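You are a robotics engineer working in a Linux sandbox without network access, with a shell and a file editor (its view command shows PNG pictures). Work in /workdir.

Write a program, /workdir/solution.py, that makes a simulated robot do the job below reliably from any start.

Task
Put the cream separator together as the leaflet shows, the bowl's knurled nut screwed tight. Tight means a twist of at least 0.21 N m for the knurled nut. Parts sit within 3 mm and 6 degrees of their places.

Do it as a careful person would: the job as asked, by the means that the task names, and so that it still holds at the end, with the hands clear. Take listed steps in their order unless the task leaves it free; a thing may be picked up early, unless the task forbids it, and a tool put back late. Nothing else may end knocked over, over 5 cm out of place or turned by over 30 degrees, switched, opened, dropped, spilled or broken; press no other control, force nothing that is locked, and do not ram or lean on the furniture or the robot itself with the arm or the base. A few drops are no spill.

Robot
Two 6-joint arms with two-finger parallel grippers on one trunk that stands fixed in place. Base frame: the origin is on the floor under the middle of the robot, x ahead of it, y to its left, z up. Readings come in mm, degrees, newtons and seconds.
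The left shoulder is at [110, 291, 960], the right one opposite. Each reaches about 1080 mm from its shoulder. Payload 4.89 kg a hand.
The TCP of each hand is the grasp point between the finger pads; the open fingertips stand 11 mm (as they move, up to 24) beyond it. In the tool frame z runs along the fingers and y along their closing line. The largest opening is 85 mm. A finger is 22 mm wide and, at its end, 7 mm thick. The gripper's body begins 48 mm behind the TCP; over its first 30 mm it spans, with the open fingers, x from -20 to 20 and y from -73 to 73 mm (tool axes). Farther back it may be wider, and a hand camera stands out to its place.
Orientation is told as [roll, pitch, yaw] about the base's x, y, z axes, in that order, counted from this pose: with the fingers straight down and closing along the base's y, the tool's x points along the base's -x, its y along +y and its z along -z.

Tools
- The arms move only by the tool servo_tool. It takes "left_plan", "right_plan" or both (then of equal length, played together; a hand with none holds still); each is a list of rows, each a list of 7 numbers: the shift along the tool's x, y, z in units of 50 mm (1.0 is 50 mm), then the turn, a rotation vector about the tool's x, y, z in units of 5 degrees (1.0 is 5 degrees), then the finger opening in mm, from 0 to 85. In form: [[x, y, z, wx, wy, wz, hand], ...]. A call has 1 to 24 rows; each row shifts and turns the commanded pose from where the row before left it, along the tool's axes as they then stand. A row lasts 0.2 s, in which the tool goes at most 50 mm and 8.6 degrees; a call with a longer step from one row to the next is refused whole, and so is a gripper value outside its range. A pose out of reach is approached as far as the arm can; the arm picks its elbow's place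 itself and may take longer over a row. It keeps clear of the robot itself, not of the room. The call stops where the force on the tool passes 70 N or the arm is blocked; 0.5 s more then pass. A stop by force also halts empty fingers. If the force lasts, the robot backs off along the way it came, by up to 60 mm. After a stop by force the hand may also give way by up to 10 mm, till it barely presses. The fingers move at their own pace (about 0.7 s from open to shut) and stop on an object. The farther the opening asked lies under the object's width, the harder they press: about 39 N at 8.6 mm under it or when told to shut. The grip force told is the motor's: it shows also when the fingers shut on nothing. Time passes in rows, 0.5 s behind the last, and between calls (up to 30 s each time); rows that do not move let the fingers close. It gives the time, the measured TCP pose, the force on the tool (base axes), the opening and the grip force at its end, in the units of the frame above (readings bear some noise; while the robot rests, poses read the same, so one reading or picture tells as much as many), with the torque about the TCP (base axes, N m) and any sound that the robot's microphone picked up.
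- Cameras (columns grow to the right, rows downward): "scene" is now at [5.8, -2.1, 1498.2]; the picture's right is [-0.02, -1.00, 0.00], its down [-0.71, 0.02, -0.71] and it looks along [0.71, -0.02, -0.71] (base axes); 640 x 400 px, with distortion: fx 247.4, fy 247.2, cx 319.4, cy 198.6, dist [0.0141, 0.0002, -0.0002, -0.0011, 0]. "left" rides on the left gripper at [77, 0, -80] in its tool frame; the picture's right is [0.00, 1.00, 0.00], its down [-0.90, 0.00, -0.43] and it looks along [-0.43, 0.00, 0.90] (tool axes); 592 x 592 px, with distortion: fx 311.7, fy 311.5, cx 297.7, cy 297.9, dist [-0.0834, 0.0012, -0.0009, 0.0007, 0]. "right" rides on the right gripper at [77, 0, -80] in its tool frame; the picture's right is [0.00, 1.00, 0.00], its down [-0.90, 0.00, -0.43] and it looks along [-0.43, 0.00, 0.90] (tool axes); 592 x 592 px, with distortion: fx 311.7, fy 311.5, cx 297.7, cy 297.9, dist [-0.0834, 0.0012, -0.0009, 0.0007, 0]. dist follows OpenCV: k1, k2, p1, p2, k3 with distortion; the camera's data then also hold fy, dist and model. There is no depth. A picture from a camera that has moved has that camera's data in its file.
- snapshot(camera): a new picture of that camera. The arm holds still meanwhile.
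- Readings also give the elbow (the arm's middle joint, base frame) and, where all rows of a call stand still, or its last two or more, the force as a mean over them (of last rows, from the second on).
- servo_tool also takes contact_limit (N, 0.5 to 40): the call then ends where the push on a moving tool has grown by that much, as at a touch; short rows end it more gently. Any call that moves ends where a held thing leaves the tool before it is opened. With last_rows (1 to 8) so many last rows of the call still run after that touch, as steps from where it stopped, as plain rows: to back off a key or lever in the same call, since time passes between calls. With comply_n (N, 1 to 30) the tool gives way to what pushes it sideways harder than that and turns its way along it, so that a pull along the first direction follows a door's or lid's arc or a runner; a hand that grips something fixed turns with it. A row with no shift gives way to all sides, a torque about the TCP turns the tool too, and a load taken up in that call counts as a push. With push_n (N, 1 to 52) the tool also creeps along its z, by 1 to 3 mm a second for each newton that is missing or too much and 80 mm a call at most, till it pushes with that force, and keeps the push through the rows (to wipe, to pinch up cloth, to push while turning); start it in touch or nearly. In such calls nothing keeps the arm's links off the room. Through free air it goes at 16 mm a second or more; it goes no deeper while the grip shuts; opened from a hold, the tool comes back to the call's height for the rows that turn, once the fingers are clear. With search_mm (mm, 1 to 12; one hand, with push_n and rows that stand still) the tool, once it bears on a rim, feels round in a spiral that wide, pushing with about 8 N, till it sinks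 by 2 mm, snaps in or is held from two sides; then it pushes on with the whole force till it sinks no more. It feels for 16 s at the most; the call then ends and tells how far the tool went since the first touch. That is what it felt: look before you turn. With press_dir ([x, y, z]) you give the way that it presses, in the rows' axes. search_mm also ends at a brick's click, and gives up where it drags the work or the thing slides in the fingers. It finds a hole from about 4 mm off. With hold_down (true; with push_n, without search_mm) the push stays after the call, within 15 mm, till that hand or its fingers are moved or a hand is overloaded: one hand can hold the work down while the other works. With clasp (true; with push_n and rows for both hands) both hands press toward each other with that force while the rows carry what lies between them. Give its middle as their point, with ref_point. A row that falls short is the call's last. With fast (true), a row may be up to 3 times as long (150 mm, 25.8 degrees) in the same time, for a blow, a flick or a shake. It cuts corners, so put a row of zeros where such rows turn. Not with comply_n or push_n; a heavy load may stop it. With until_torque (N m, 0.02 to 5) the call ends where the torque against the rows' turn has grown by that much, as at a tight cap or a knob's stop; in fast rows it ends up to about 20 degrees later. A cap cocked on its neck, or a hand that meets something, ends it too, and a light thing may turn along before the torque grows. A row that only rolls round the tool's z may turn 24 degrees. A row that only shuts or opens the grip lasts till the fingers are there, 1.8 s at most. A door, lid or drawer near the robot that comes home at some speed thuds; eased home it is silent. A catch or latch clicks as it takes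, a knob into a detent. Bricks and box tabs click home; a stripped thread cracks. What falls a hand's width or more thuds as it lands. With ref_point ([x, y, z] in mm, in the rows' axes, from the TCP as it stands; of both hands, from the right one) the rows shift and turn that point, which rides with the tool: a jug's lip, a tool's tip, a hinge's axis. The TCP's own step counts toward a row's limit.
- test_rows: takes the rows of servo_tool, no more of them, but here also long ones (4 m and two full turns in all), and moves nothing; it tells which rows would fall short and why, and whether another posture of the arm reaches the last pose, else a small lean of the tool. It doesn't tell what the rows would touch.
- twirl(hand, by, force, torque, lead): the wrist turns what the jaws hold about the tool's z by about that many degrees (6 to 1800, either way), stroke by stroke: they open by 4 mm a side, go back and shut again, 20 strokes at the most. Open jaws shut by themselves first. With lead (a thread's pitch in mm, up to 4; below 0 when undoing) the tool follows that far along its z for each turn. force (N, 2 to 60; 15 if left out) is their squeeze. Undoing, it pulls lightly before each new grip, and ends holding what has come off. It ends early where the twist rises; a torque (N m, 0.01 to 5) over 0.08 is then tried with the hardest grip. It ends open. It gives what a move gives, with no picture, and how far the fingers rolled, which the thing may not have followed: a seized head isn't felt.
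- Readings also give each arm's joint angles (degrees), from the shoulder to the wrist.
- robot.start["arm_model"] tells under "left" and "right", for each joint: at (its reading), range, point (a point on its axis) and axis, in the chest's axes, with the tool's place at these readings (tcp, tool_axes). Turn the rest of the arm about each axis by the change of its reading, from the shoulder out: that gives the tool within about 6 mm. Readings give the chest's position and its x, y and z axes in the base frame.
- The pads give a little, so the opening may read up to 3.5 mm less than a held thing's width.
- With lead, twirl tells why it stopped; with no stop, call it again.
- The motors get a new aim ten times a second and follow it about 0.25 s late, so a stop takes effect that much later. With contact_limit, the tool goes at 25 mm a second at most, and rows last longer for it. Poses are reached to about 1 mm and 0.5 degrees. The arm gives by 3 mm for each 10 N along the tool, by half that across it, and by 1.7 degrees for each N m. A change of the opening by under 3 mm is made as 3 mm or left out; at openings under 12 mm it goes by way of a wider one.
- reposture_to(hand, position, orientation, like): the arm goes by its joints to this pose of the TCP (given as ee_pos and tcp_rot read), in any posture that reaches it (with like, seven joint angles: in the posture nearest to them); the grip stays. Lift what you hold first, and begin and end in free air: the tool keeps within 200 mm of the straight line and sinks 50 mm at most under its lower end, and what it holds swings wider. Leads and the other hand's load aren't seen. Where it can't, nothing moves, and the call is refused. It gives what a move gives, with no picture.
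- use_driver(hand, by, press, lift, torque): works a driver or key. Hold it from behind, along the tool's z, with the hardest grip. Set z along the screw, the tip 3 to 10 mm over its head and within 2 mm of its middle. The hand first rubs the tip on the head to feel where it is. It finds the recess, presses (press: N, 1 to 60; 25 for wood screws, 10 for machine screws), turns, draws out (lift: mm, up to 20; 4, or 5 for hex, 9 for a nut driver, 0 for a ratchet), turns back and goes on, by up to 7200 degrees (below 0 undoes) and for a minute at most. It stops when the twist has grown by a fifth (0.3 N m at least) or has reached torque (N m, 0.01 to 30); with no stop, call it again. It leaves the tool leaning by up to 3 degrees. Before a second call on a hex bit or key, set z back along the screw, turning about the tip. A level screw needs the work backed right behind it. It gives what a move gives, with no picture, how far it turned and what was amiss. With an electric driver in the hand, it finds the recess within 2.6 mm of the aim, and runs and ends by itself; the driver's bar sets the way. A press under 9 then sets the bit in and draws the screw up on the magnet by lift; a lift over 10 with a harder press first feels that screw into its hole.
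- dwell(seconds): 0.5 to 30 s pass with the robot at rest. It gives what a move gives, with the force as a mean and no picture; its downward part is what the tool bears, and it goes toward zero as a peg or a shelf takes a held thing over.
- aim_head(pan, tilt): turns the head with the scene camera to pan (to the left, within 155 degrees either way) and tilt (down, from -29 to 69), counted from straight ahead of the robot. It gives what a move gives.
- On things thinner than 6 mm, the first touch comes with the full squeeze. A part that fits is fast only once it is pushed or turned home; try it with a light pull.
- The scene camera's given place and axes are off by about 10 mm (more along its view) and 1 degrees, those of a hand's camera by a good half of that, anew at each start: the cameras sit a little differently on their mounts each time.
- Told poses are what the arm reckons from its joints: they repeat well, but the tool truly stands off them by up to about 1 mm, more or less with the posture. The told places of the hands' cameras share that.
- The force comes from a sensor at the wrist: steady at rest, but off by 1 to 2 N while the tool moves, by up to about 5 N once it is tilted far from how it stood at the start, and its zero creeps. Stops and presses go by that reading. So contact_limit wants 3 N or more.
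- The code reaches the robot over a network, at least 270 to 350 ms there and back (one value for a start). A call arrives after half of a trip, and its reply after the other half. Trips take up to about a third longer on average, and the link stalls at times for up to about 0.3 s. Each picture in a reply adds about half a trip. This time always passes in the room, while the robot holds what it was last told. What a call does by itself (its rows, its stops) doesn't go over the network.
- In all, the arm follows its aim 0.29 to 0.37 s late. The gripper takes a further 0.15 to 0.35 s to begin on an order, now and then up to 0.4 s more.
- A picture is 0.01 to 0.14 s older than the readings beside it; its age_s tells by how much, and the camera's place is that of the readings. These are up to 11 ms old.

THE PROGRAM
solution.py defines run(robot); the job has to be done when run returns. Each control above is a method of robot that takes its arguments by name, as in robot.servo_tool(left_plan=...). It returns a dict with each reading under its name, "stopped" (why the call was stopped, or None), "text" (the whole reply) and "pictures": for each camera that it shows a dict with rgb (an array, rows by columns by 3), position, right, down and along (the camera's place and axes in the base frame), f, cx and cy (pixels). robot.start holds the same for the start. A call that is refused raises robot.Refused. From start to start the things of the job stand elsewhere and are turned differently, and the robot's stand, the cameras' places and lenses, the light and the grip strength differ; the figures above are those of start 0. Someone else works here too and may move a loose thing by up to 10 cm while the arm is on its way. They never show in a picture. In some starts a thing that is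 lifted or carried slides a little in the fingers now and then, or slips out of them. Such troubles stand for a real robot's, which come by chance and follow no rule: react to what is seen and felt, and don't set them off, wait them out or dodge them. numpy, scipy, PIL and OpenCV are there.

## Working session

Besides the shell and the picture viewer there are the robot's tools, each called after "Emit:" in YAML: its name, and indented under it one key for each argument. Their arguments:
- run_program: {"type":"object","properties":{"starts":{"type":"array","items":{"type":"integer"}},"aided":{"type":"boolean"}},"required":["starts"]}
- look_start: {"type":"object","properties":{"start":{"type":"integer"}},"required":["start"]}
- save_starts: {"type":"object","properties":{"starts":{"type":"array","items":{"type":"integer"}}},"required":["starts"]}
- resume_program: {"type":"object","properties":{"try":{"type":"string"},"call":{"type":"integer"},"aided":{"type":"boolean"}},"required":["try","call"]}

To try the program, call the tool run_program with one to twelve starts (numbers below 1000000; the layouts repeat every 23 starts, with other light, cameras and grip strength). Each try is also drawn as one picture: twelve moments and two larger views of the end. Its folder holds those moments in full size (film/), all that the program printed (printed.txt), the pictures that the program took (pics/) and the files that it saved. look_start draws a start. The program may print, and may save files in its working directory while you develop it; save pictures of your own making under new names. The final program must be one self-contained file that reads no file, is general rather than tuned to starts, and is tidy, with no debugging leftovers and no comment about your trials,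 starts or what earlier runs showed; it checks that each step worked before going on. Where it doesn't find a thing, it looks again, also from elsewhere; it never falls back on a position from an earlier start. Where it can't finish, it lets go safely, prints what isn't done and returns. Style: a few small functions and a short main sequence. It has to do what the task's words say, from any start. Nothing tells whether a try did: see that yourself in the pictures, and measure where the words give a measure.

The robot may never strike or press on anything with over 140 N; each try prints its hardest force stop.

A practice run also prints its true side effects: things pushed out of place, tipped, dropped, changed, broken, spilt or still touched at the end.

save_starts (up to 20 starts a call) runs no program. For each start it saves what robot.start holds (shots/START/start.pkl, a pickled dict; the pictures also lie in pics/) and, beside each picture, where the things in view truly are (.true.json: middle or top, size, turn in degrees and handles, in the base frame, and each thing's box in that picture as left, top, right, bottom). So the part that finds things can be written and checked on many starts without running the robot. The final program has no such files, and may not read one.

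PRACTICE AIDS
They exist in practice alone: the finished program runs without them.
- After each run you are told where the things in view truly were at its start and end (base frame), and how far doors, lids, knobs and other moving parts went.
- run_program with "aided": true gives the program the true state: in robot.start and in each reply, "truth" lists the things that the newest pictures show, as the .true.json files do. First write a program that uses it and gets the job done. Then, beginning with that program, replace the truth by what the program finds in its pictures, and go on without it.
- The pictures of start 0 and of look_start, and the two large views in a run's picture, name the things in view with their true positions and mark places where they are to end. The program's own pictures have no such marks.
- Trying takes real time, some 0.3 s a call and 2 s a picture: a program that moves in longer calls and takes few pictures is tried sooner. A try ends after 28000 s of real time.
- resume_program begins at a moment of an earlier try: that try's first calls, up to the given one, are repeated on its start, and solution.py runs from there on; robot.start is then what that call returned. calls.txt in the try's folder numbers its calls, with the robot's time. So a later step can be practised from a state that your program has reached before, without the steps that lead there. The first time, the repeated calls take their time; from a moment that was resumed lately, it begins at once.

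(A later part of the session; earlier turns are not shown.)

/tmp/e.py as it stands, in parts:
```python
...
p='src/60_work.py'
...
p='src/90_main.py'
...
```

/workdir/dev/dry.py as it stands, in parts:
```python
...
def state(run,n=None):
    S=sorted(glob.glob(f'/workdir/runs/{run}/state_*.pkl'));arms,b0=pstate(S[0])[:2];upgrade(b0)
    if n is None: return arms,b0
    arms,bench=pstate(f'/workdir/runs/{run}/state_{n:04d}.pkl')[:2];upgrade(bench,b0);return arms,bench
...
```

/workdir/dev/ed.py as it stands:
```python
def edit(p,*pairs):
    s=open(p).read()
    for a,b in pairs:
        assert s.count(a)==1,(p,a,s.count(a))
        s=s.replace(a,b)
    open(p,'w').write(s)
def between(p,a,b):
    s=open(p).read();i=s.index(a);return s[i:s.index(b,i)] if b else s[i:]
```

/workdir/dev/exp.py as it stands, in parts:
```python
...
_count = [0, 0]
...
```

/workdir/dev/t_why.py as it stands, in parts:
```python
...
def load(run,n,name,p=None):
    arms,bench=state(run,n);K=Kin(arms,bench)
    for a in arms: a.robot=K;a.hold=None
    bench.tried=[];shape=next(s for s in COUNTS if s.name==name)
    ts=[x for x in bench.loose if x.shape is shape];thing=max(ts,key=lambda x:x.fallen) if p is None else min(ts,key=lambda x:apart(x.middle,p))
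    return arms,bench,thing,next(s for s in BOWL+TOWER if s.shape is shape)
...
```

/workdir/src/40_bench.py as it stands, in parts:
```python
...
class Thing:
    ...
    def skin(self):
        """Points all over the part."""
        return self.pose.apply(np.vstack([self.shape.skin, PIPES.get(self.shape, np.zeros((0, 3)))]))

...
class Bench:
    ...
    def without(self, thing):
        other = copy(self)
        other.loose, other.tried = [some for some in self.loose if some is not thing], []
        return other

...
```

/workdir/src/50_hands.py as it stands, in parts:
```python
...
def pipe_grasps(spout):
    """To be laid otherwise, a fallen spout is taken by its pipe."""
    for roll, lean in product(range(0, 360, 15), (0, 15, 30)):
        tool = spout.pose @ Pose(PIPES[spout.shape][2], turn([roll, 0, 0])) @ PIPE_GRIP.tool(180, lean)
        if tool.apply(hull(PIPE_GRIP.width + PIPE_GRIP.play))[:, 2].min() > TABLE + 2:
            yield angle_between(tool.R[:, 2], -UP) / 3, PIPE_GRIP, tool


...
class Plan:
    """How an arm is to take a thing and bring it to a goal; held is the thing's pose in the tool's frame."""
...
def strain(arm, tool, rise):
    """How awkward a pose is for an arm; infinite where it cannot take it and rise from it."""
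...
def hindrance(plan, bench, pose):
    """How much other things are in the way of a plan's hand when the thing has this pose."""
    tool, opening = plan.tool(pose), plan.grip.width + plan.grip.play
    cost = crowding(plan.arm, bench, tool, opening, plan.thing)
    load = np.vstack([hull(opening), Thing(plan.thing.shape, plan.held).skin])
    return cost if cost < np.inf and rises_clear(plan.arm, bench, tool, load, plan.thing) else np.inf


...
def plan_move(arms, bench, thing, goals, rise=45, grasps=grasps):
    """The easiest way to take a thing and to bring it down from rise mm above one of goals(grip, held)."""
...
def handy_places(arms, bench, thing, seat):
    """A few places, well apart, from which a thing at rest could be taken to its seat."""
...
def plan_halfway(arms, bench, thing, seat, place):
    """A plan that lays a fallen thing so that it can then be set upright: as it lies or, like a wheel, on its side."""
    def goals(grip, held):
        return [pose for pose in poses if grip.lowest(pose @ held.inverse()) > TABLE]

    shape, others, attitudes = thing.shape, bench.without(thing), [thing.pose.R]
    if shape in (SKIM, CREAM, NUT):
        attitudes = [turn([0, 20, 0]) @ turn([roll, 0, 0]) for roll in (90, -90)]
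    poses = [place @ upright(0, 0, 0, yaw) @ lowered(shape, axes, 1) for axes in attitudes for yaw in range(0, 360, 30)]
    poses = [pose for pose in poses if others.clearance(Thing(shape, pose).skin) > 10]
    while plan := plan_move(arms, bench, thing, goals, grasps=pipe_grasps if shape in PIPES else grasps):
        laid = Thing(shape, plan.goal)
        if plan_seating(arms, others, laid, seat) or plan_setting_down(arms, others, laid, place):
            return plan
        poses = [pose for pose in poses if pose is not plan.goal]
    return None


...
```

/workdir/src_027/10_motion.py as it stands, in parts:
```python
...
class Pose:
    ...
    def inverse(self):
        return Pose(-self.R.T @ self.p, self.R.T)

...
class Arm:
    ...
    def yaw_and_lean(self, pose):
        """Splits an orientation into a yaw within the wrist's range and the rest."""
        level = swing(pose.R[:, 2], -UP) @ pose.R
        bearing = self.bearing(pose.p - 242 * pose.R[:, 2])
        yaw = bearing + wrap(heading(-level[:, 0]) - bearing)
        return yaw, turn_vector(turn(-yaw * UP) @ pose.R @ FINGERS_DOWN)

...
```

```bash
cd /workdir; cat src/90_main.py; cat dev/exp.py dev/hook.py; cat res.sh build.sh; cat dev/lab.json
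```

```text
# ---------------------------------------------------------------- finding what is missing

def views_round(arms, bench, shape, place):
    """Views of a place from three sides, from high enough to pass over the part that may lie there."""
    arm, other = arms if place[1] > bench.housing.pose.p[1] else arms[::-1]
    park(other)
    arm.opening, views = 85.0, []
    for yaw in (-100, 0, 100):
        axes = tool_axes(arm.bearing(place) + yaw + 25 * np.sin(bench.searches), 15)
        pose = clear_over(arm, bench, Pose(np.r_[place[:2], TABLE + 25] - 80 * axes[:, 2], axes))
        travel(arm, bench, arm.reachable(pose.shifted((shape.radius + shape.height / 2) * UP)))
        views.append(arm.look())
    return views


def as_at_rest(thing):
    """A located part, set upright and on the table or the board if it is nearly so."""
    if thing.shape is SEAL and thing.tilt > 90:
        thing.overturn()
    if thing.shape is not PEG and not thing.fallen:
        x, y, z = thing.pose.p
        thing.pose = upright(x, y, next((level for level in (TABLE, BOARD) if abs(z - level) < 3.5), z))
    return thing


def look_round(arms, bench, shape, place):
    """Looks for a missing part near a place, however it may lie."""
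    for _ in range(2):
        views = views_round(arms, bench, shape, place)
        bench.take_stock(views, [shape], 0.55)
        places = bench.strays(views, shape, place) if bench.missing(shape) else []
        if not places or apart(places[0], place) < 60:
            break
        place = places[0]
    for place in places[:2]:
        seen = locate(views, ALL_ROUND[shape], place, bench.things)
        thing = as_at_rest(Thing(shape, seen.pose))
        log('located', shape.name, thing.middle, round(Thing(shape, seen.pose).tilt), seen.pose.p, round(seen.match, 2), round(seen.colour, 2), round(seen.share, 2)) #DBG
        known = any(other.shape is shape and apart(other.middle, thing.middle) < 10 for other in bench.things)
        likely = seen.match > (0.33 if seen.colour > 0.4 else 0.45) and seen.colour > 0.15
        if likely and not known and thing.skin[:, 2].min() > TABLE - 6:
            return bench.enter(views, thing)


def review(arms, bench):
    """Looks the whole table over from new places and brings the list of loose parts up to date."""
    views, height = [], max(1060, *(thing.skin[:, 2].max() + 60 for thing in bench.things))
    for arm in arms:
        park(arm, height)
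    for arm in arms:
        views += overview(arm, 60 * np.sin(2.4 * bench.searches + 0.5), height)
        park(arm, height)
    bench.searches += 1
    for thing in [thing for thing in bench.loose if not thing.fallen and bench.judge(views, thing, unseen=1) < 0.35]:
        bench.forget(thing)
    bench.take_stock(views)
    return views


def find(arms, bench, shape):
    """Looks for a missing part where it was last seen, then all over the table."""
    if shape in bench.last_seen:
        look_round(arms, bench, shape, bench.last_seen[shape])
    if bench.missing(shape):
        for place in bench.strays(review(arms, bench), shape, bench.last_seen.get(shape, bench.housing.middle))[:3]:
            if bench.missing(shape):
                look_round(arms, bench, shape, place)


# ---------------------------------------------------------------- the job

def put_back(bench, plan):
    """Lays a held thing where it stood or, if that is no place for it, on a free part of the table."""
    thing = plan.thing
    fresh = thing.pose.p[2] < TABLE + 30 and not thing.fallen and not bench.used
    for place in [thing.pose] * int(fresh) + resting_places(bench, thing):
        for pose in ways_down(thing, place, plan.held):
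            if strain(plan.arm, plan.tool(pose), 30) < np.inf and hindrance(plan, bench, pose) < np.inf:
                plan.goal = pose
                return lay_down(bench, plan)
    raise Trouble(f"there is no place for the {thing.shape.name}")


def recover(arms, bench):
    """Frees the hands after a mishap; where an empty hand was stopped, something may have been moved."""
    bumped = any(arm.reply["stopped"] and not arm.hold for arm in arms)
    for arm in arms:
        if arm.hold and arm.width > arm.hold.grip.width - 3.5:
            put_back(bench, arm.hold)
        elif arm.hold:
            bench.last_seen[arm.hold.thing.shape], arm.hold = arm.hold.carried.middle, None
        if arm.pose.p[2] < 1090:
            arm.move(arm.reachable(arm.pose.shifted(60 * UP)), step=10.0, contact_limit=15)
        arm.grip(85)
    if bumped:
        review(arms, bench)


def shift_aside(arms, bench, thing, seat):
    """Lays a thing where it can be taken for its seat; if the hands cannot get at it, makes room for them."""
    plan = plan_shift(arms, bench, thing, seat) or plan_clearing(arms, bench, thing)
    if plan is None:
        nudge(arms, bench, thing)
    elif pick(arms, bench, plan):
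        lay_down(bench, plan)


def make_way(arms, bench, seat):
    """Shifts a part that the tower would put out of reach; true once it stands well."""
    for thing in bench.at_hand(seat.shape):
        return plan_seating(arms, bench.ahead_of(seat), thing, seat) or shift_aside(arms, bench, thing, seat)
    raise Trouble(f"the {seat.shape.name} is not to be found")


def reject_nut(bench, plan):
    """A nut that sinks past the start of its thread is upside down; it is laid back, to be turned over."""
    put_back(bench, plan)
    for nut in bench.at_hand(NUT):
        nut.overturn()


def install(arms, bench, seat):
    """One step of the leaflet; true once the part is seen on its seat."""
    things, goal = bench.at_hand(seat.shape), bench.goals(seat)[0]
    for thing in things:
        if sits(bench, thing, seat):
            bench.forget(thing)
    if bench.missing(seat.shape):
        if apart(bench.last_seen.get(seat.shape, 0 * UP), goal.p) > 40:
            raise Trouble(f"the {seat.shape.name} is not to be found")
        return visit_seat(arms, bench, seat, goal)
    plan = plan_seating(arms, bench, things[0], seat)
    if plan is None:
        return shift_aside(arms, bench, things[0], seat)
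    if not pick(arms, bench, plan):
        return False
    insert(bench, plan, seat)
    if seat.shape is NUT and plan.carried.pose.p[2] < seat.height - 3:
        return reject_nut(bench, plan)
    release(plan, max(seat.entry, seat.height + seat.shape.height))
    return check_seated(plan.arm, bench, seat, plan.goal)


def steady(arms, bench):
    """Takes off what lies askew on the tower; true once the uppermost large part is seen to sit right."""
    for seat in TOWER[::-1]:
        for thing in bench.at_hand(seat.shape):
            aloft = apart(thing.middle, bench.housing.middle) < 60
            if aloft and (not bench.seated(seat.guide) or seat.shape in LARGE and not sits(bench, thing, seat)):
                return shift_aside(arms, bench, thing, seat)
        if seat.shape in LARGE and (top := bench.seated(seat.shape)):
            while (thing := bench.stack.pop()) is not top:
                bench.loose.append(thing)
            bench.last_seen[seat.shape] = top.middle
            return visit_seat(arms, bench, seat, top.pose)
    return True


def build_up(arms, bench, seat):
    """A step of the tower; true once the part is seen on its seat, and the pipes are seen to point their ways."""
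    if bench.shaken and not steady(arms, bench):
        return False
    bench.shaken = False
    for earlier in TOWER[:TOWER.index(seat)]:
        if not bench.seated(earlier.shape):
            persist(build_up, arms, bench, earlier)
    if not (bench.seated(seat.shape) or install(arms, bench, seat)):
        return False
    spouts = [spout for spout in TOWER[:2] if bench.seated(spout.shape)]
    return seat.shape in (CHAMBER, FLOAT) or all(true_pipe(arms, bench, spout) for spout in spouts)


def persist(step, arms, bench, *details):
    """Tries a step until it has worked, and frees the hands after each mishap."""
    bench.tried, bench.used, stuck = [], [], False
    for _ in range(16):
        try:
            if stuck:
                recover(arms, bench)
            stuck = False
            for shape in filter(bench.missing, COUNTS):
                find(arms, bench, shape)
            if step(arms, bench, *details):
                return
        except (Trouble, arms[0].robot.Refused) as trouble:
            print("Mishap:", trouble)
            log('MISHAP', trouble) #DBG
            stuck = bench.shaken = True
    raise Trouble("trying again did not help")


def leaflet():
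    """The steps of the job, each as its name, its function and what else that takes."""
    steps = [(f"fit the {seat.shape.name}", install, seat) for seat in BOWL] + [("tighten the nut", tighten)]
    steps += [(f"get the {seat.shape.name} within reach", make_way, seat) for seat in TOWER[1:]]
    return steps + [(f"fit the {seat.shape.name}", build_up, seat) for seat in TOWER]


def let_go(arm):
    """Sets down what the hand may still hold, and takes the hand away."""
    with suppress(Trouble, arm.robot.Refused):
        if arm.hold:
            arm.move(arm.pose.at_height(TABLE), step=3.0, contact_limit=4)
            release(arm.hold, arm.pose.p[2] + 30)
        park(arm)


def run(robot):
    arms, steps = [Arm(robot, side) for side in ("left", "right")], leaflet()
    try:
        bench = survey(arms)
        while steps:
            _, step, *details = steps[0]
            persist(step, arms, bench, *details)
            steps.pop(0)
        print("The separator is put together.")
    except (Trouble, robot.Refused) as trouble:
        print(f"Stopped, as {trouble}. Not done:", ", ".join(name for name, *_ in steps))
    for arm in arms:
        let_go(arm)
RESUME = None
SURVEY_ONLY = False
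LAB = True
_run, _survey, _persist, _travel, _leaflet, _find = run, survey, persist, travel, leaflet, find
_count = [0, 0]
_drop = {'due': None}
def survey(arms):
    robot = arms[0].robot
    if RESUME:
        robot.n = int(RESUME[-8:-4]); state = load_state(robot, RESUME); arms[:] = state[0]; bench = state[1]
        _count[1] = state[2]
        for arm in arms: arm.read(robot.start)
        return bench
    bench = _survey(arms)
    log([a.mount for a in arms], bench.facing)
    log([(t.shape.name, t.pose.p[:2].round(1).tolist()) for t in bench.loose])
    save_state(robot, (arms, bench, 0), 'survey')
    if SURVEY_ONLY: raise Trouble(f'survey {len(bench.loose)} {bench.facing:.1f}')
    return bench
def leaflet():
    steps = _leaflet()
    if LAB and _drop['mode'] == 'bowl':
        BOWL[8].height = 853.4
        steps = steps[:4] + steps[8:12]
    if LAB and _drop['mode'] == 'tower':
        steps = steps[12:]
    return steps
def travel(arm, bench, goal):
    if not (arm.hold and _drop['due']): return _travel(arm, bench, goal)
    share, _drop['due'], whole = _drop['due'], None, arm.follow
    def follow(way, **kw):
        far = np.cumsum([np.linalg.norm(b.p - a.p) for a, b in zip([arm.pose] + way, way)])
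        k = max(int(np.searchsorted(far, share * far[-1])), 1); shut = arm.opening
        if k > 2: whole(way[:k - 2])
        arm.opening = arm.hold.grip.width + 24
        whole(way[max(k - 2, 0):k + 1]); log('DROP', arm.hold.thing.shape.name, round(share, 2), arm.hold.carried.middle)
        arm.grip(shut)
        return False
    arm.follow = follow
    try: _travel(arm, bench, goal)
    finally: del arm.follow
_release = release
def release(plan, top):
    if LAB and plan.thing.shape is PEG and plan.goal.p[2] > 900 and _drop.pop('tip', False):
        arm = plan.arm; tip = upright(*plan.goal.p); a = _drop['rng'].uniform(0, 360)
        arm.move(tip @ Pose(0 * UP, turn(3.2 * towards(a))) @ tip.inverse() @ arm.pose, step=2.0); log('TIPPED', round(a))
    _release(plan, top)
def find(arms, bench, shape):
    n = arms[0].robot.n; t0 = time.process_time(); _find(arms, bench, shape); things = bench.at_hand(shape)
    if arms[0].robot.n > n:
        log('FOUND', shape.name, [(t.middle.round(1).tolist(), round(t.tilt)) for t in things[:2]], 'cpu', round(time.process_time() - t0))
        log('TRUE', [(t['centre'], t['tilt'], t['yaw']) for t in arms[0].robot.seen.get(shape.name, [])])
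        save_state(arms[0].robot, (arms, bench, _count[0] - 1), 'found')
def persist(step, arms, bench, *details):
    _count[0] += 1
    if _count[0] <= _count[1]: return
    n = arms[0].robot.n
    if LAB and step in (install, build_up) and not RESUME and _drop['mode'] != 'none' and _drop['rng'].random() < _drop['p']: _drop['due'] = _drop['rng'].uniform(0.1, 0.97)
    try: _persist(step, arms, bench, *details)
    except Trouble:
        if not LAB or step not in (install, build_up) or details[0].shape in (BASE, SKIM, CREAM, CHAMBER, TANK): raise
        log('=== FAILED', details[0].shape.name); print('FAILED', details[0].shape.name); recover(arms, bench)
        if details[0].shape is DISC: COUNTS[DISC] -= max(bench.missing(DISC), 0)
    if arms[0].robot.n > n: save_state(arms[0].robot, (arms, bench, _count[0]), step.__name__ + ' ' + ' '.join(d.shape.name for d in details))
def run(robot):
    seed = int(abs(robot.start['left_ee_pos'][0] * 10) + abs(robot.start['right_ee_pos'][1] * 10))
    lab = json.load(open('/workdir/dev/lab.json')); mode = lab['modes'][seed % len(lab['modes'])]
    _drop.update(rng=np.random.default_rng(seed), mode=mode, p=lab[mode], tip=(seed // 2) % 2 < lab['tip'])
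    if RESUME and LAB: _drop['mode'] = open(os.path.dirname(RESUME) + '/log.txt').readline().split()[1]
    log('MODE', _drop['mode'])
    try: _run(Spy(robot))
    except Exception as e: log(traceback.format_exc()); print('CRASH', repr(e))


import pickle, io, json, os, sys, time, traceback
np.set_printoptions(precision=2, suppress=True, linewidth=200)
_LOG = open('log.txt', 'a')
def log(*a): print(*a, file=_LOG, flush=True)
class Spy:
    def __init__(s, robot, n=0): s.r = robot; s.start = robot.start; s.Refused = robot.Refused; s.n = n; s.last = dict(robot.start); s.seen = {}
    def __getattr__(s, name):
        def call(**kw):
            r = getattr(s.r, name)(**kw); s.n += 1
            side = kw.get('hand') or kw.get('camera') or ('left' if 'left_plan' in kw else 'right')
            if name == 'snapshot':
                p = r['pictures'][side]
                if side != 'scene':
                    pickle.dump((side, {k: v for k, v in p.items() if k != 'rgb'}, cv2.imencode('.png', p['rgb'])[1], {k: v for k, v in s.last.items() if k != 'pictures'}), open(f'v{s.n:04d}.pkl', 'wb'))
                log(f'  #{s.n} snap {side}')
            elif side + '_ee_pos' in r:
                s.last.update(r); o = {k: v for k, v in kw.items() if 'plan' not in k}
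                extra = [l[:230] for l in r['text'].split('\n') if not l.startswith(('left', 'right', 'time', 'chest', 'head')) and not (r['stopped'] and r['stopped'][:30] in l)]
                log(f"  #{s.n} {name[:5]} {side[0]} t{r['time']} {r[side+'_ee_pos']} {r[side+'_tcp_rot']} F{r[side+'_force']} M{r[side+'_moment']} w{r[side+'_grip_width']} g{r[side+'_gripper_force']}", o or '', (r['stopped'] or '')[:110], extra or '')
            if r.get('truth') and name == 'snapshot':
                T = r['truth']; T = T['things'] if isinstance(T, dict) else T
                for nm in {t['name'] for t in T}: s.seen[nm] = [t for t in T if t['name'] == nm]
                with open('truth.txt', 'a') as f: print(json.dumps([s.n, [(t['name'], t.get('centre'), t.get('tilt'), t.get('yaw')) for t in T]]), file=f)
            return r
        return call
class _P(pickle.Pickler):
    def persistent_id(s, o):
        if isinstance(o, Spy): return ('robot',)
        if isinstance(o, Shape): return ('shape', o.name)
        if isinstance(o, type) and globals().get(o.__name__) is o and o.__module__ == Pose.__module__: return ('class', o.__name__)
def save_state(robot, state, tag):
    with open(f'state_{robot.n:04d}.pkl', 'wb') as f: _P(f).dump(state)
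    log(f'=== {tag} state at call {robot.n}')
def load_state(robot, path):
    class U(pickle.Unpickler):
        def persistent_load(s, i):
            if i[0] == 'robot': return robot
            if i[0] == 'class': return globals()[i[1]]
            return next(v for v in globals().values() if isinstance(v, Shape) and v.name == i[1])
    return U(open(path, 'rb')).load()
#!/bin/bash
# res.sh RUNPREFIX CALL : build dev to resume from that state ; res.sh : fresh
cd /workdir
if [ -n "$1" ]; then p=$(ls -d /workdir/runs/$1*/state_$(printf %04d $2).pkl); sed -i "1s|.*|RESUME = '$p'|" dev/exp.py; else sed -i "1s|.*|RESUME = None|" dev/exp.py; fi
head -1 dev/exp.py; ./build.sh dev
#!/bin/bash
cd /workdir
if [ "$1" = dev ]; then cat src/*.py dev/hook.py dev/exp.py > solution.py; else cat src/*.py | grep -v '#DBG$' > solution.py; fi
python3 -m py_compile solution.py
{"modes": ["bowl", "tower"], "bowl": 0.7, "tower": 0.5, "tip": 1}
```

```bash
cd /workdir/dev; cat t_why.py; cat off.py; cat dry.py; ls ../runs | tail -40
```

```text
from dry import *
import collections
def load(run,n,name,p=None):
    arms,bench=state(run,n);K=Kin(arms,bench)
    for a in arms: a.robot=K;a.hold=None
    bench.tried=[];shape=next(s for s in COUNTS if s.name==name)
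    ts=[x for x in bench.loose if x.shape is shape];thing=max(ts,key=lambda x:x.fallen) if p is None else min(ts,key=lambda x:apart(x.middle,p))
    return arms,bench,thing,next(s for s in BOWL+TOWER if s.shape is shape)
def why(arms,bench,thing):
    C=collections.Counter();ok=[]
    for cost,grip,tool in grasps(thing):
        for arm in arms:
            if strain(arm,tool,45)==np.inf: C['strain']+=1;continue
            pts=hull(grip.width+grip.play);W=tool.apply(pts)
            if W[pts[:,2]<-30][:,2].min()-TABLE<1.5: C['table']+=1;continue
            if bench.clearance(arm.links(tool))-55<1.5: C['links']+=1;continue
            if bench.clearance(W,thing)<1.5:
                g={'leaflet':np.maximum(bench.off_leaflet(W),W[:,2]-LEAFLET).min(),'board':np.maximum(bench.lookup(bench.to_board,W),W[:,2]-BOARD).min() if thing.skin[:,2].min()<BOARD-3 else 99}
                for t in bench.things+bench.stands:
                    if t is not thing: g[t.shape.name]=min(g.get(t.shape.name,99),t.shape.distance(t.pose.inverse().apply(W)).min())
                k=min(g,key=g.get);C[k if g[k]<1.5 else 'pipe/wall']+=1;continue
            plan=Plan(arm,thing,grip,tool.inverse()@thing.pose,None,0)
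            if hindrance(plan,bench,thing.pose)==np.inf: C['rise']+=1;continue
            ok.append((arm.side[0],round(cost),grip.width,arm.yaw_and_lean(tool)))
    print(thing.shape.name,thing.middle,round(thing.tilt),'hd',round(heading(thing.pose.R[:,2])),'housing',bench.housing.pose.p[:2].round(),dict(C),'ok',len(ok),sorted(ok,key=lambda o:o[1])[:2])
if __name__=='__main__':
  for a in sys.argv[1:]:
    r,n,name=a.split(':');arms,bench,thing,seat=load(r if '_' in r else '022_start'+r,int(n),name);why(arms,bench,thing);out=[]
    plan=bring(arms,bench,thing,seat,out);print('   ',' | '.join(out),'OK' if plan else 'NO',flush=True)
import sys,glob,json,re,time,pickle,os
import numpy as np
from PIL import Image
np.set_printoptions(precision=2,suppress=True,linewidth=200)
for f in sorted(glob.glob('/workdir/src/*.py')): exec(compile(open(f).read(),f,'exec'))
class FakeRobot:
    start={s+k:v for s in('left','right') for k,v in{'_tcp_rot':[0,0,0],'_ee_pos':[500,0,1000],'_force':[0,0,0],'_moment':[0,0,0],'_grip_width':85}.items()}
NOM=Pose(CAMERA_IN_TOOL,np.array([[0,1,0],[-.9026,0,-.4305],[-.4305,0,.9026]]).T)
def loadpic(f):
    p=json.load(open(f[:-4]+'.json'));p['rgb']=np.array(Image.open(f).convert('RGB'));return p
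def mkview(f,arm,width=85):
    p=loadpic(f);arm.pose=Pose(np.array(p['position']),np.array([p[k] for k in('right','down','along')]).T)@NOM.inverse();arm.width=width
    v=View(p,arm);v.file=f;v.rgb=p['rgb'];return v
def files(run,side): return sorted([f for f in glob.glob(f'/workdir/runs/{run}/pics/*_{side}.png') if '/000_' not in f],key=lambda f:int(f.split('/')[-1].split('_')[0]))
def truth(s):
    T={}
    for t in json.load(open(f'/workdir/shots/{s%23}/pics/000_scene.true.json'))['things']:
        c=np.array(t['centre']);a=t['yaw']
        if 'spout' in t['name']: c=c-40*towards(a+(180 if 'skim' in t['name'] else 0))
        T.setdefault(t['name'],[]).append(c)
    return T
def overlay(v,items,sc=2,pad=14):
    im=cv2.resize(v.rgb,None,fx=sc,fy=sc,interpolation=cv2.INTER_CUBIC);im=(255*(im/255)**.7).astype(np.uint8);U=[]
    for sh,pose in items:
        P=sh.points[visible(v,sh,pose,sh.points)];uv=v.project(pose.apply(P));U.append(v.project(pose.apply(sh.points)))
        for u in uv: cv2.circle(im,tuple(int(x) for x in((u+.5)*sc-.5).round()),1,(0,255,255),-1)
    U=np.vstack(U);a=np.clip(U.min(0)-pad,0,560).astype(int)*sc;b=np.clip(U.max(0)+pad,30,592).astype(int)*sc
    return im[a[1]:b[1],a[0]:b[0]][::-1,::-1]
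def sheet(ims,out='/workdir/pics/m.png',W=1600):
    x=y=h=0;S=np.zeros((5000,W,3),np.uint8);w=0
    for im in ims:
        im=im[:,:W]
        if x+im.shape[1]>W: x=0;y+=h;h=0
        S[y:y+im.shape[0],x:x+im.shape[1]]=im;x+=im.shape[1];h=max(h,im.shape[0]);w=max(w,x)
    Image.fromarray(S[:y+h,:w]).save(out)
def views007(st,side):
    offs=np.array([[float(x) for x in m.split()] for m in re.findall(r'\[([^\]]*)\]',open(f'/workdir/runs/007_start{st}/printed.txt').read().strip().split('\n')[2])])
    arm=Arm(FakeRobot,side);V=[mkview(f,arm) for f in files(f'007_start{st}',side)[:7]]
    for v,o in zip(V,offs[:7] if side=='left' else offs[8:]): d=v.tool.R@(CAMERA_IN_TOOL-o);v.told=v.told.shifted(d);v.tool=v.tool.shifted(d)
    return arm,V
def pview(f,arm):
    side,meta,png,last=pickle.load(open(f,'rb'));meta=dict(meta);meta['rgb']=cv2.imdecode(png,1);arm.read(last)
    v=View(meta,arm);v.rgb=meta['rgb'];v.file=f;return v
def pstate(path):
    class U(pickle.Unpickler):
        def persistent_load(s,i):
            if i[0]=='robot': return FakeRobot
            if i[0]=='class': return globals()[i[1]]
            return next(v for v in globals().values() if isinstance(v,Shape) and v.name==i[1])
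    return U(open(path,'rb')).load()
def pviews(run,arms,lo=0,hi=9999):
    out=[]
    for f in sorted(glob.glob(f'/workdir/runs/{run}/v*.pkl')):
        if lo<=int(f[-8:-4])<=hi:
            side=pickle.load(open(f,'rb'))[0];out.append(pview(f,arms[side=='right']))
    return out
def log(*a): print(*a)
def fsurvey(run):
    """arms, bench of a final-build run, from its own pictures (cached)."""
    import io,contextlib
    G=globals();cache=f'/tmp/fs_{run}.pkl'
    if not os.path.exists(cache):
        F=iter(sorted(files(run,'left')+files(run,'right'),key=lambda f:int(f.split('/')[-1].split('_')[0])));arms=[Arm(FakeRobot,s) for s in('left','right')]
        keep=G['view_from'],G['park'],Arm.roam
        G['view_from']=lambda arm,pose: mkview(next(F),arm);G['park']=lambda *a:None;Arm.roam=lambda *a:None
        with contextlib.redirect_stdout(io.StringIO()): bench=survey(arms)
        G['view_from'],G['park'],Arm.roam=keep
        class P(pickle.Pickler):
            def persistent_id(s,o):
                if o is FakeRobot: return ('robot',)
                if isinstance(o,Shape): return ('shape',o.name)
        with open(cache,'wb') as f: P(f).dump((arms,bench))
    return pstate(cache)
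def fview(run,n,arms,width=85):
    f=glob.glob(f'/workdir/runs/{run}/pics/{n:03d}_*.png')[0];return mkview(f,arms['right' in f],width)
def pegset():
    for k,(h,L) in pickle.load(open('/tmp/pegset.pkl','rb')).items():
        V=[]
        for pic,p,R,w,side,mount,green in L:
            a=Arm(FakeRobot,side);a.pose=Pose(p,R);a.width=w;a.mount=mount;a.green=green;v=View(pic,a);v.rgb=pic['rgb'];V.append(v)
        yield k,h,V
from off import *
def upgrade(bench,first=None):
    for k,v in dict(last_seen={},tried=[],used=[],searches=0).items():
        if not hasattr(bench,k): setattr(bench,k,v)
    if hasattr(bench,'left_end') and len(bench.stands)==13: return
    if first is None: bench.map_board()
    else: bench.stands,bench.to_board=first.stands,first.to_board
def state(run,n=None):
    S=sorted(glob.glob(f'/workdir/runs/{run}/state_*.pkl'));arms,b0=pstate(S[0])[:2];upgrade(b0)
    if n is None: return arms,b0
    arms,bench=pstate(f'/workdir/runs/{run}/state_{n:04d}.pkl')[:2];upgrade(bench,b0);return arms,bench
def desc(plan):
    a=plan.arm;y0,l0=a.yaw_and_lean(plan.tool(plan.thing.pose));y1,l1=a.yaw_and_lean(plan.tool(plan.goal))
    return f"{plan.thing.shape.name.split()[-2 if plan.thing.shape in PIPES else -1]}:{a.side[0]} y{y0:.0f} l{-l0[1]:.0f}>{-l1[1]:.0f} c{plan.cost:.0f}"
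class Kin:
    """fake robot: plain kinematics, checks row limits and clearance in travel"""
    Refused=RuntimeError
    def __init__(s,arms,bench): s.arms={a.side:a for a in arms};s.bench=bench;s.rows=0;s.worst=99;s.top=0;s.gap=99;s.check=False;s.slow=0
    def servo_tool(s,**kw):
        side='left' if 'left_plan' in kw else 'right';a=s.arms[side];p=a.pose;plan=kw[side+'_plan'];assert 1<=len(plan)<=24
        load=hull(a.opening)
        if a.hold: load=np.vstack([load,Thing(a.hold.thing.shape,a.hold.held).skin])
        for r in plan:
            assert np.linalg.norm(r[:3])<=1.0001 and np.linalg.norm(r[3:6])*5<=8.6,r
            p=p@Pose(np.array(r[:3])*50,turn(np.array(r[3:6])*5));s.rows+=1;s.worst=min(s.worst,a.spare(p));s.top=max(s.top,p.p[2])
            if 'contact_limit' in kw: s.slow+=np.linalg.norm(r[:3])*2
            if s.check: s.gap=min(s.gap,s.bench.clearance(p.apply(load)),s.bench.clearance(a.links(p))-45)
        e=Rotation.from_matrix(p.R@FINGERS_DOWN).as_euler('xyz',degrees=True)
        return {side+'_tcp_rot':e,side+'_ee_pos':p.p,side+'_force':[0,0,0],side+'_moment':[0,0,0],side+'_grip_width':plan[-1][6],'stopped':None}
def sim(arms,bench,plan,up):
    arm=plan.arm;K=arm.robot;K.check=True;park(arms[arm is arms[0]]);tool=plan.tool(plan.thing.pose);arm.opening=85.
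    rise=max(plan.thing.skin[:,2].max()-tool.apply(hull(plan.grip.width))[:,2].min(),0)+28
    travel(arm,bench,hover(arm,bench,tool,rise));K.check=False;arm.opening=plan.grip.width
    arm.move(tool);arm.hold=plan;bench.loose.remove(plan.thing);arm.move(arm.pose.shifted(30*UP));K.check=True
    travel(arm,bench,arm.reachable(plan.tool(plan.goal).shifted(up*UP)));K.check=False;arm.move(plan.tool(plan.goal));arm.hold=None;arm.move(arm.reachable(arm.pose.shifted((up+plan.thing.shape.height/2+20)*UP)))
def note(K,out,name):
    if K.worst<0: out.append(f'{name} spare {K.worst:.0f}')
    if K.gap<6: out.append(f'{name} GAP {K.gap:.0f}')
    K.worst=K.gap=99
def bring(arms,bench,thing,seat,out,shift_only=False):
    K=arms[0].robot
    for k in range(4):
        t=time.time();plan=None if shift_only else plan_seating(arms,bench,thing,seat)
        if plan:
            if time.time()-t>4: out.append(f'{seat.shape.name} {time.time()-t:.0f}s')
            if plan.cost>22 or seat.shape is PEG or thing.fallen: out.append(desc(plan))
            sim(arms,bench,plan,seat.entry-seat.height+10);note(K,out,seat.shape.name);return plan
        plan=plan_shift(arms,bench,thing,seat)
        out.append('SHIFT '+(desc(plan)+f' to {Thing(thing.shape,plan.goal).middle[:2].round()} t{Thing(thing.shape,plan.goal).tilt:.0f}' if plan else thing.shape.name+' IMPOSSIBLE')+f' {time.time()-t:.0f}s')
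        if not plan and (plan:=plan_clearing(arms,bench,thing)):
            out.append('CLEAR '+desc(plan)+f' {plan.goal.p}');sim(arms,bench,plan,30);bench.loose.append(Thing(plan.thing.shape,plan.goal));continue
        if not plan:
            t=time.time();arm,st=plan_nudge(arms,bench,thing);out.append(f'NUDGE {arm.side} {arm.yaw_and_lean(st[0])} {st[0].p.round()} {st[-1].p.round()} {time.time()-t:.0f}s' if arm else 'no nudge');bench.loose.remove(thing);return
        sim(arms,bench,plan,30);note(K,out,'shift');thing=Thing(thing.shape,plan.goal)
        if thing.shape is not PEG and thing.tilt<60: thing=Thing(thing.shape,upright(*thing.middle[:2],TABLE,heading(thing.pose.R[:,0])))
        bench.loose.append(thing)
        if shift_only: return
def dry(arms,bench):
    out=[];K=Kin(arms,bench)
    for a in arms: a.robot=K
    for seat in BOWL+TOWER:
        if seat is TOWER[0]:
            for s in TOWER[1:]:
                th=bench.at_hand(s.shape)[0]
                if not plan_seating(arms,bench.ahead_of(s),th,s): bring(arms,bench,th,s,out,True)
        plan=bring(arms,bench,bench.at_hand(seat.shape)[0],seat,out)
        bench.stack.append(Thing(seat.shape,plan.goal if plan else bench.goals(seat)[0]))
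    K.check=True
    for seat in TOWER[:2]:
        goal=bench.goals(seat)[0];due=heading(goal.R[:,0]);arm,other=arms if due>0 else arms[::-1];park(other);arm.opening=85.
        travel(arm,bench,arm.reachable(on_pipe(seat,goal,due)@upright(0,0,-70)));note(K,out,'pipe')
    for a in arms: park(a)
    note(K,out,'park')
    return out+[f'rows {K.rows} slow {K.slow:.0f}s top {K.top:.0f}']
if __name__=='__main__':
  for d in sys.argv[1:]:
    arms,bench=state(d);t=time.time()
    try: print(d,len(bench.loose),' | '.join(dry(arms,bench)),f'cpu {time.time()-t:.0f}',flush=True)
    except Exception as e:
        import traceback;print(d,traceback.format_exc()[-400:])
022_start9
023_start11
023_start17
023_start4
024_start11
024_start4
025_start23
025_start24
025_start25
025_start26
025_start27
025_start28
025_start29
025_start30
025_start31
025_start32
025_start33
025_start34
026_start35
026_start36
026_start37
026_start38
026_start39
026_start40
026_start41
026_start42
026_start43
026_start44
027_start1
027_start13
027_start15
027_start17
027_start19
027_start2
027_start21
027_start3
027_start5
027_start6
027_start7
027_start9
```

```bash
cd /workdir/runs; for r in 027_*; do echo "== $r"; grep -E "MODE|=== |FAILED|DROP|FOUND|MISHAP|CRASH" $r/log.txt | cut -c1-150 | head -24; done 2>/dev/null | head -230
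```

```text
== 027_start1
MODE tower
=== survey state at call 35
DROP skim milk spout 0.32 [706.65 -69.49 911.53]
MISHAP the hand lost its load or did not get through
FOUND skim milk spout [([763.5, -148.5, 777.0], 0)] cpu 5
=== found state at call 56
=== build_up skim milk spout state at call 84
=== build_up cream spout state at call 125
=== build_up float chamber state at call 144
DROP float 0.2 [1000.35   20.47  877.84]
MISHAP the hand lost its load or did not get through
FOUND float [([1002.7, 19.6, 756.0], 0)] cpu 2
=== found state at call 165
=== build_up float state at call 183
DROP milk tank 0.69 [797.7  -59.75 994.4 ]
MISHAP the hand lost its load or did not get through
FOUND milk tank [([781.5, -71.1, 791.4], 0)] cpu 3
=== found state at call 207
=== build_up milk tank state at call 268
DROP tap peg 0.26 [654.36 362.52 852.76]
MISHAP the hand lost its load or did not get through
FOUND tap peg [([635.6, 396.3, 757.2], 88)] cpu 9
=== found state at call 291
FOUND tap peg [([722.7, 377.2, 746.7], 89)] cpu 16
== 027_start13
MODE tower
=== survey state at call 35
=== build_up skim milk spout state at call 60
DROP cream spout 0.51 [865.47 -70.86 935.87]
MISHAP the hand lost its load or did not get through
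FOUND cream spout [([903.7, -165.1, 802.5], 89)] cpu 29
=== found state at call 90
FOUND cream spout [] cpu 77
=== found state at call 139
MISHAP the cream spout is not to be found
FOUND cream spout [([944.8, -189.2, 802.3], 90)] cpu 22
=== found state at call 149
MISHAP the fingers met something on the way to the cream spout
FOUND cream spout [([945.4, -189.4, 802.3], 90)] cpu 24
=== found state at call 162
MISHAP the cream spout is not seen in the hand
FOUND cream spout [] cpu 41
=== found state at call 228
MISHAP the cream spout is not to be found
FOUND cream spout [([871.4, -198.8, 763.9], 178)] cpu 47
=== found state at call 262
FOUND cream spout [([871.6, -198.5, 763.4], 179)] cpu 22
=== found state at call 279
FOUND cream spout [] cpu 68
== 027_start15
MODE bowl
=== survey state at call 35
=== install bowl base state at call 53
DROP rubber seal 0.8 [760.7   97.39 937.6 ]
MISHAP the hand lost its load or did not get through
FOUND rubber seal [([753.6, 218.3, 767.8], 32)] cpu 8
=== found state at call 82
=== install rubber seal state at call 104
=== install cone disc state at call 123
DROP cone disc 0.59 [690.92 143.83 930.52]
MISHAP the hand lost its load or did not get through
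FOUND cone disc [([700.9, 206.9, 773.8], 36), ([725.0, 303.4, 770.8], 0)] cpu 16
=== found state at call 151
=== install cone disc state at call 171
DROP necked top disc 0.18 [800.66 182.23 842.2 ]
MISHAP the hand lost its load or did not get through
FOUND necked top disc [([818.0, 226.7, 778.5], 0)] cpu 2
=== found state at call 192
=== install necked top disc state at call 213
FOUND bowl hood [([930.0, 228.4, 768.5], 0)] cpu 4
=== found state at call 222
DROP bowl hood 0.87 [783.76  83.05 964.21]
MISHAP the hand lost its load or did not get through
FOUND bowl hood [([954.8, 187.2, 768.5], 0)] cpu 2
== 027_start17
MODE bowl
=== survey state at call 35
DROP bowl base 0.88 [789.11 108.06 916.48]
MISHAP the hand lost its load or did not get through
FOUND bowl base [([955.7, 147.1, 760.9], 109)] cpu 20
=== found state at call 62
FOUND bowl base [([834.3, -285.1, 781.5], 0)] cpu 3
=== found state at call 83
=== install bowl base state at call 100
DROP rubber seal 0.12 [846.92 312.39 823.38]
MISHAP the hand lost its load or did not get through
FOUND rubber seal [([857.3, 359.7, 766.0], 0)] cpu 2
=== found state at call 122
=== install rubber seal state at call 142
DROP cone disc 0.26 [784.38 224.61 858.37]
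MISHAP the hand lost its load or did not get through
FOUND cone disc [([772.0, 207.9, 748.2], 178), ([694.6, 264.3, 770.8], 0)] cpu 10
=== found state at call 162
FOUND cone disc [([841.2, -279.8, 748.6], 178), ([694.6, 264.3, 770.8], 0)] cpu 8
=== found state at call 186
FOUND cone disc [([922.6, -518.5, 749.1], 179), ([694.6, 264.3, 770.8], 0)] cpu 10
=== found state at call 207
MISHAP the hand lost its load or met something on its way down
MISHAP the hand lost its load or met something on its way down
== 027_start19
MODE tower
=== survey state at call 35
=== make_way tap peg state at call 53
=== build_up skim milk spout state at call 76
MISHAP the cream spout did not come up
FOUND cream spout [([850.6, -168.7, 765.0], 0)] cpu 2
=== found state at call 96
DROP cream spout 0.79 [771.07 -34.83 936.39]
MISHAP the hand lost its load or did not get through
FOUND cream spout [([1040.2, -39.8, 803.8], 92)] cpu 43
=== found state at call 146
FOUND cream spout [([1061.5, -18.6, 802.3], 92)] cpu 14
=== found state at call 158
MISHAP there is no way to take the cream spout
FOUND cream spout [([1061.3, -18.4, 802.4], 92)] cpu 15
=== found state at call 168
MISHAP there is no way to take the cream spout
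FOUND cream spout [([1060.9, -18.7, 803.2], 92)] cpu 16
=== found state at call 178
MISHAP there is no way to take the cream spout
FOUND cream spout [([1061.2, -18.5, 802.8], 93)] cpu 13
=== found state at call 188
MISHAP there is no way to take the cream spout
FOUND cream spout [([1058.0, -22.9, 803.5], 94)] cpu 15
== 027_start2
MODE tower
=== survey state at call 35
=== build_up skim milk spout state at call 61
DROP cream spout 0.62 [ 836.68 -140.97  936.66]
MISHAP the hand lost its load or did not get through
FOUND cream spout [([897.7, -192.7, 765.0], 0)] cpu 2
=== found state at call 85
=== build_up cream spout state at call 127
DROP float chamber 0.42 [ 755.81 -312.24  885.98]
MISHAP the hand lost its load or did not get through
FOUND float chamber [([758.3, -360.3, 763.6], 0)] cpu 2
=== found state at call 148
=== build_up float chamber state at call 167
FOUND float [([954.0, 51.0, 756.0], 0)] cpu 1
=== found state at call 176
DROP float 0.79 [813.68 -18.6  999.32]
MISHAP the hand lost its load or did not get through
FOUND float [] cpu 3
=== found state at call 213
MISHAP the float is not to be found
FOUND float [] cpu 3
=== found state at call 238
MISHAP the float is not to be found
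FOUND float [([817.7, 42.1, 753.2], 133)] cpu 8
== 027_start21
MODE tower
=== survey state at call 35
=== make_way cream spout state at call 52
=== make_way tap peg state at call 70
=== build_up skim milk spout state at call 94
=== build_up cream spout state at call 137
=== build_up float chamber state at call 158
=== build_up float state at call 180
DROP milk tank 0.51 [ 881.08 -221.82  951.8 ]
MISHAP the hand lost its load or did not get through
FOUND milk tank [([848.5, -188.5, 791.4], 0)] cpu 3
=== found state at call 203
=== build_up milk tank state at call 245
DROP tap peg 0.55 [804.44 166.41 959.22]
MISHAP the hand lost its load or did not get through
FOUND tap peg [([1103.6, 45.9, 746.7], 89)] cpu 1
=== found state at call 268
=== build_up tap peg state at call 298
== 027_start3
MODE tower
=== survey state at call 35
=== make_way tap peg state at call 52
DROP skim milk spout 0.75 [789.97 -87.73 934.48]
MISHAP the hand lost its load or did not get through
FOUND skim milk spout [([936.1, -358.1, 777.0], 180)] cpu 63
=== found state at call 135
FOUND skim milk spout [([977.9, -336.3, 776.3], 173)] cpu 24
=== found state at call 147
FOUND skim milk spout [([980.3, -389.6, 792.6], 13)] cpu 28
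=== found state at call 167
MISHAP the skim milk spout does not go in
FOUND skim milk spout [([879.2, -364.2, 778.0], 176)] cpu 23
=== found state at call 219
FOUND skim milk spout [([883.4, -363.4, 778.0], 176)] cpu 25
=== found state at call 232
FOUND skim milk spout [([973.8, -356.4, 776.4], 177)] cpu 30
=== found state at call 251
FOUND skim milk spout [([983.3, -346.5, 776.9], 175)] cpu 27
=== found state at call 264
FOUND skim milk spout [([958.4, -277.2, 787.0], 0)] cpu 29
=== found state at call 284
MISHAP the skim milk spout does not go in
FOUND skim milk spout [([758.5, -278.6, 776.9], 176)] cpu 24
== 027_start5
MODE tower
=== survey state at call 35
=== make_way tap peg state at call 53
=== build_up skim milk spout state at call 79
DROP cream spout 0.87 [ 751.66 -102.33  936.97]
MISHAP the hand lost its load or did not get through
FOUND cream spout [] cpu 46
=== found state at call 133
MISHAP the cream spout is not to be found
FOUND cream spout [] cpu 43
=== found state at call 173
MISHAP the cream spout is not to be found
FOUND cream spout [([734.8, -294.0, 765.0], 0)] cpu 27
=== found state at call 205
FOUND cream spout [] cpu 40
=== found state at call 238
MISHAP the cream spout is not to be found
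FOUND cream spout [] cpu 40
=== found state at call 271
MISHAP the cream spout is not to be found
FOUND cream spout [] cpu 45
=== found state at call 303
MISHAP the cream spout is not to be found
FOUND cream spout [] cpu 46
== 027_start6
MODE tower
=== survey state at call 35
=== make_way tap peg state at call 51
DROP skim milk spout 0.13 [ 663.56 -172.65  848.52]
MISHAP the hand lost its load or did not get through
FOUND skim milk spout [([652.8, -202.4, 777.0], 0)] cpu 4
=== found state at call 73
=== build_up skim milk spout state at call 96
DROP cream spout 0.84 [771.54 -43.89 936.28]
MISHAP the hand lost its load or did not get through
```

```bash
cd /workdir/dev; python3 - <<'E'
from ed import edit
edit('dry.py',("searches=0).items()","searches=0,shaken=False).items()"))
edit('exp.py',("        _count[1] = state[2]\n","        _count[1] = state[2]; bench.__dict__.setdefault('shaken', True)\n"))
E
(time python3 t_why.py "027_start3:135:skim milk spout" "027_start19:146:cream spout" "027_start13:90:cream spout" "027_start13:262:cream spout" "027_start1:291:tap peg") 2>&1 | cut -c1-600
```

```text
skim milk spout [ 936.06 -358.08  777.  ] 180 hd -142 housing [800. -50.] {'strain': 672} ok 0 []
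    SHIFT skim milk spout IMPOSSIBLE 6s | NUDGE right (np.float64(4.042611245273924), array([ -0., -25.,  -0.])) [ 876. -425.  768.] [ 884. -381.  768.] 3s NO
cream spout [1040.19  -39.8   803.78] 92 hd 73 housing [750.  -0.] {'strain': 568} ok 0 []
    SHIFT cream spout IMPOSSIBLE 6s | NUDGE right (np.float64(21.200316890241094), array([ -0., -45.,  -0.])) [1014.  -95.  768.] [992. -56. 768.] 4s NO
cream spout [ 903.7  -165.1   802.52] 89 hd -22 housing [750.  50.] {'strain': 564} ok 0 []
    SHIFT cream spout IMPOSSIBLE 6s | NUDGE right (np.float64(16.810431567253666), array([  0., -45.,   0.])) [ 856. -116.  767.] [ 879. -155.  767.] 3s NO
cream spout [ 871.4  -198.83  763.93] 178 hd 131 housing [750.  50.] {'strain': 672} ok 0 []
    SHIFT cream spout IMPOSSIBLE 5s | NUDGE right (np.float64(15.24726145083019), array([ -0., -45.,  -0.])) [ 841. -281.  767.] [ 849. -236.  767.] 4s NO
tap peg [635.61 396.27 757.19] 88 hd -177 housing [750. 100.] {'strain': 555, 'cone disc': 234, 'stand': 1, 'rise': 1, 'rubber seal': 1} ok 0 []
    SHIFT tap peg IMPOSSIBLE 26s | NUDGE left (np.float64(-2.36099344084058), array([ -0., -45.,  -0.])) [539. 411. 774.] [581. 396. 774.] 3s NO

real	1m12.569s
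user	0m59.603s
sys	0m0.336s
```

```bash
cd /workdir/dev; cat > t_half.py <<'E'
from t_why import *
for a in sys.argv[1:]:
    r,n,name=a.split(':');arms,bench,thing,seat=load(r,int(n),name)
    print(a,thing.middle,round(thing.tilt),'pipe',thing.pose.R[:,0],'low',thing.skin[:,2].min())
    G=list(pipe_grasps(thing));print(' pipe grasps',len(G))
    for cost,grip,tool in G:
        for arm in arms:
            s=strain(arm,tool,45)
            if s<np.inf:
                plan=Plan(arm,thing,grip,tool.inverse()@thing.pose,None,0)
                print('   ',arm.side,round(cost),round(s),hindrance(plan,bench,thing.pose),arm.yaw_and_lean(tool))
    P=list(handy_places(arms,bench.without(thing),thing,seat));print(' places',[p.p[:2].tolist() for p in P])
E
python3 t_half.py "027_start3:135:skim milk spout" "027_start19:146:cream spout" "027_start13:90:cream spout" "027_start13:262:cream spout" 2>&1 | cut -c1-250
```

```text
027_start3:135:skim milk spout [ 936.06 -358.08  777.  ] 180 pipe [ 0.56 -0.83  0.  ] low 739.8498420872859
 pipe grasps 21
    right 5 8 inf (np.float64(124.05527615403392), array([-14.63,   0.03,  -0.  ]))
    right 10 8 inf (np.float64(124.05894868917935), array([-29.63,   0.03,   0.  ]))
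    right 11 8 inf (np.float64(128.0468923655369), array([-29.94, -13.6 ,   0.  ]))
    right 15 8 inf (np.float64(124.06288617941993), array([-44.63,   0.03,  -0.  ]))
    right 16 8 inf (np.float64(130.24804266185004), array([-45.05, -11.78,  -0.  ]))
    right 17 11 inf (np.float64(136.61273755799948), array([-46.34, -23.45,  -0.  ]))
 places [[880.0, -360.0], [800.0, -320.0], [720.0, -280.0], [880.0, -240.0], [680.0, -200.0]]
027_start19:146:cream spout [1040.19  -39.8   803.78] 92 pipe [ 0.9  -0.28 -0.34] low 740.8606910176121
 pipe grasps 23
 places [[800.0, -240.0], [840.0, -320.0], [720.0, -280.0], [680.0, -200.0], [880.0, -160.0]]
027_start13:90:cream spout [ 903.7  -165.1   802.52] 89 pipe [ 0.35  0.84 -0.41] low 740.1370316842873
 pipe grasps 13
    left 13 5 inf (np.float64(-105.31794950869558), array([ 29.53, -25.35,  -0.  ]))
    right 13 11 inf (np.float64(-105.31794950869556), array([ 29.53, -25.35,  -0.  ]))
    left 17 5 inf (np.float64(-109.48659366534169), array([ 31.07, -38.9 ,   0.  ]))
 places [[880.0, -160.0], [800.0, -200.0], [720.0, -240.0], [680.0, -160.0], [840.0, -280.0]]
027_start13:262:cream spout [ 871.4  -198.83  763.93] 178 pipe [ 0.71 -0.7  -0.04] low 736.2784732211425
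 pipe grasps 15
    right 1 8 inf (np.float64(135.14900928745294), array([-0.16, -2.48, -0.  ]))
    right 5 8 inf (np.float64(134.8229255950597), array([-15.15,  -2.51,  -0.  ]))
    right 8 8 inf (np.float64(136.83526601638494), array([-15.38, -17.15,  -0.  ]))
    right 10 8 inf (np.float64(134.4852176916235), array([-30.14,  -2.59,  -0.  ]))
    right 12 8 inf (np.float64(138.558940225752), array([-30.58, -16.16,   0.  ]))
    right 14 8 inf (np.float64(142.79165181878986), array([-31.71, -29.65,  -0.  ]))
 places [[720.0, -200.0], [760.0, -280.0], [640.0, -160.0]]
```

```bash
cd /workdir/dev; python3 - <<'E'
from ed import edit
edit('../src/50_hands.py',("""    shape, others, attitudes = thing.shape, bench.without(thing), [thing.pose.R]
""","""    shape, others, attitudes = thing.shape, bench.without(thing), [thing.pose.R]
    others.tried = bench.tried
"""),("    while plan := plan_move(arms, bench, thing, goals, grasps=","    while plan := plan_move(arms, others, thing, goals, grasps="))
E
(time python3 t_why.py "027_start3:135:skim milk spout" "027_start19:146:cream spout" "027_start13:90:cream spout" "027_start13:262:cream spout" ) 2>&1 | cut -c1-600
```

```text
skim milk spout [ 936.06 -358.08  777.  ] 180 hd -142 housing [800. -50.] {'strain': 672} ok 0 []
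    SHIFT skim milk spout IMPOSSIBLE 6s | NUDGE right (np.float64(4.042611245273924), array([ -0., -25.,  -0.])) [ 876. -425.  768.] [ 884. -381.  768.] 4s NO
cream spout [1040.19  -39.8   803.78] 92 hd 73 housing [750.  -0.] {'strain': 568} ok 0 []
    SHIFT cream spout IMPOSSIBLE 7s | NUDGE right (np.float64(21.200316890241094), array([ -0., -45.,  -0.])) [1014.  -95.  768.] [992. -56. 768.] 4s NO
cream spout [ 903.7  -165.1   802.52] 89 hd -22 housing [750.  50.] {'strain': 564} ok 0 []
    SHIFT cream:r y-105 l25>21 c123 to [ 880. -160.] t90 7s | cream:l y137 l-37>45 c93 OK
cream spout [ 871.4  -198.83  763.93] 178 hd 131 housing [750.  50.] {'strain': 672} ok 0 []
    SHIFT cream spout IMPOSSIBLE 6s | NUDGE right (np.float64(15.24726145083019), array([ -0., -45.,  -0.])) [ 841. -281.  767.] [ 849. -236.  767.] 6s NO

real	0m44.488s
user	0m38.743s
sys	0m0.269s
```

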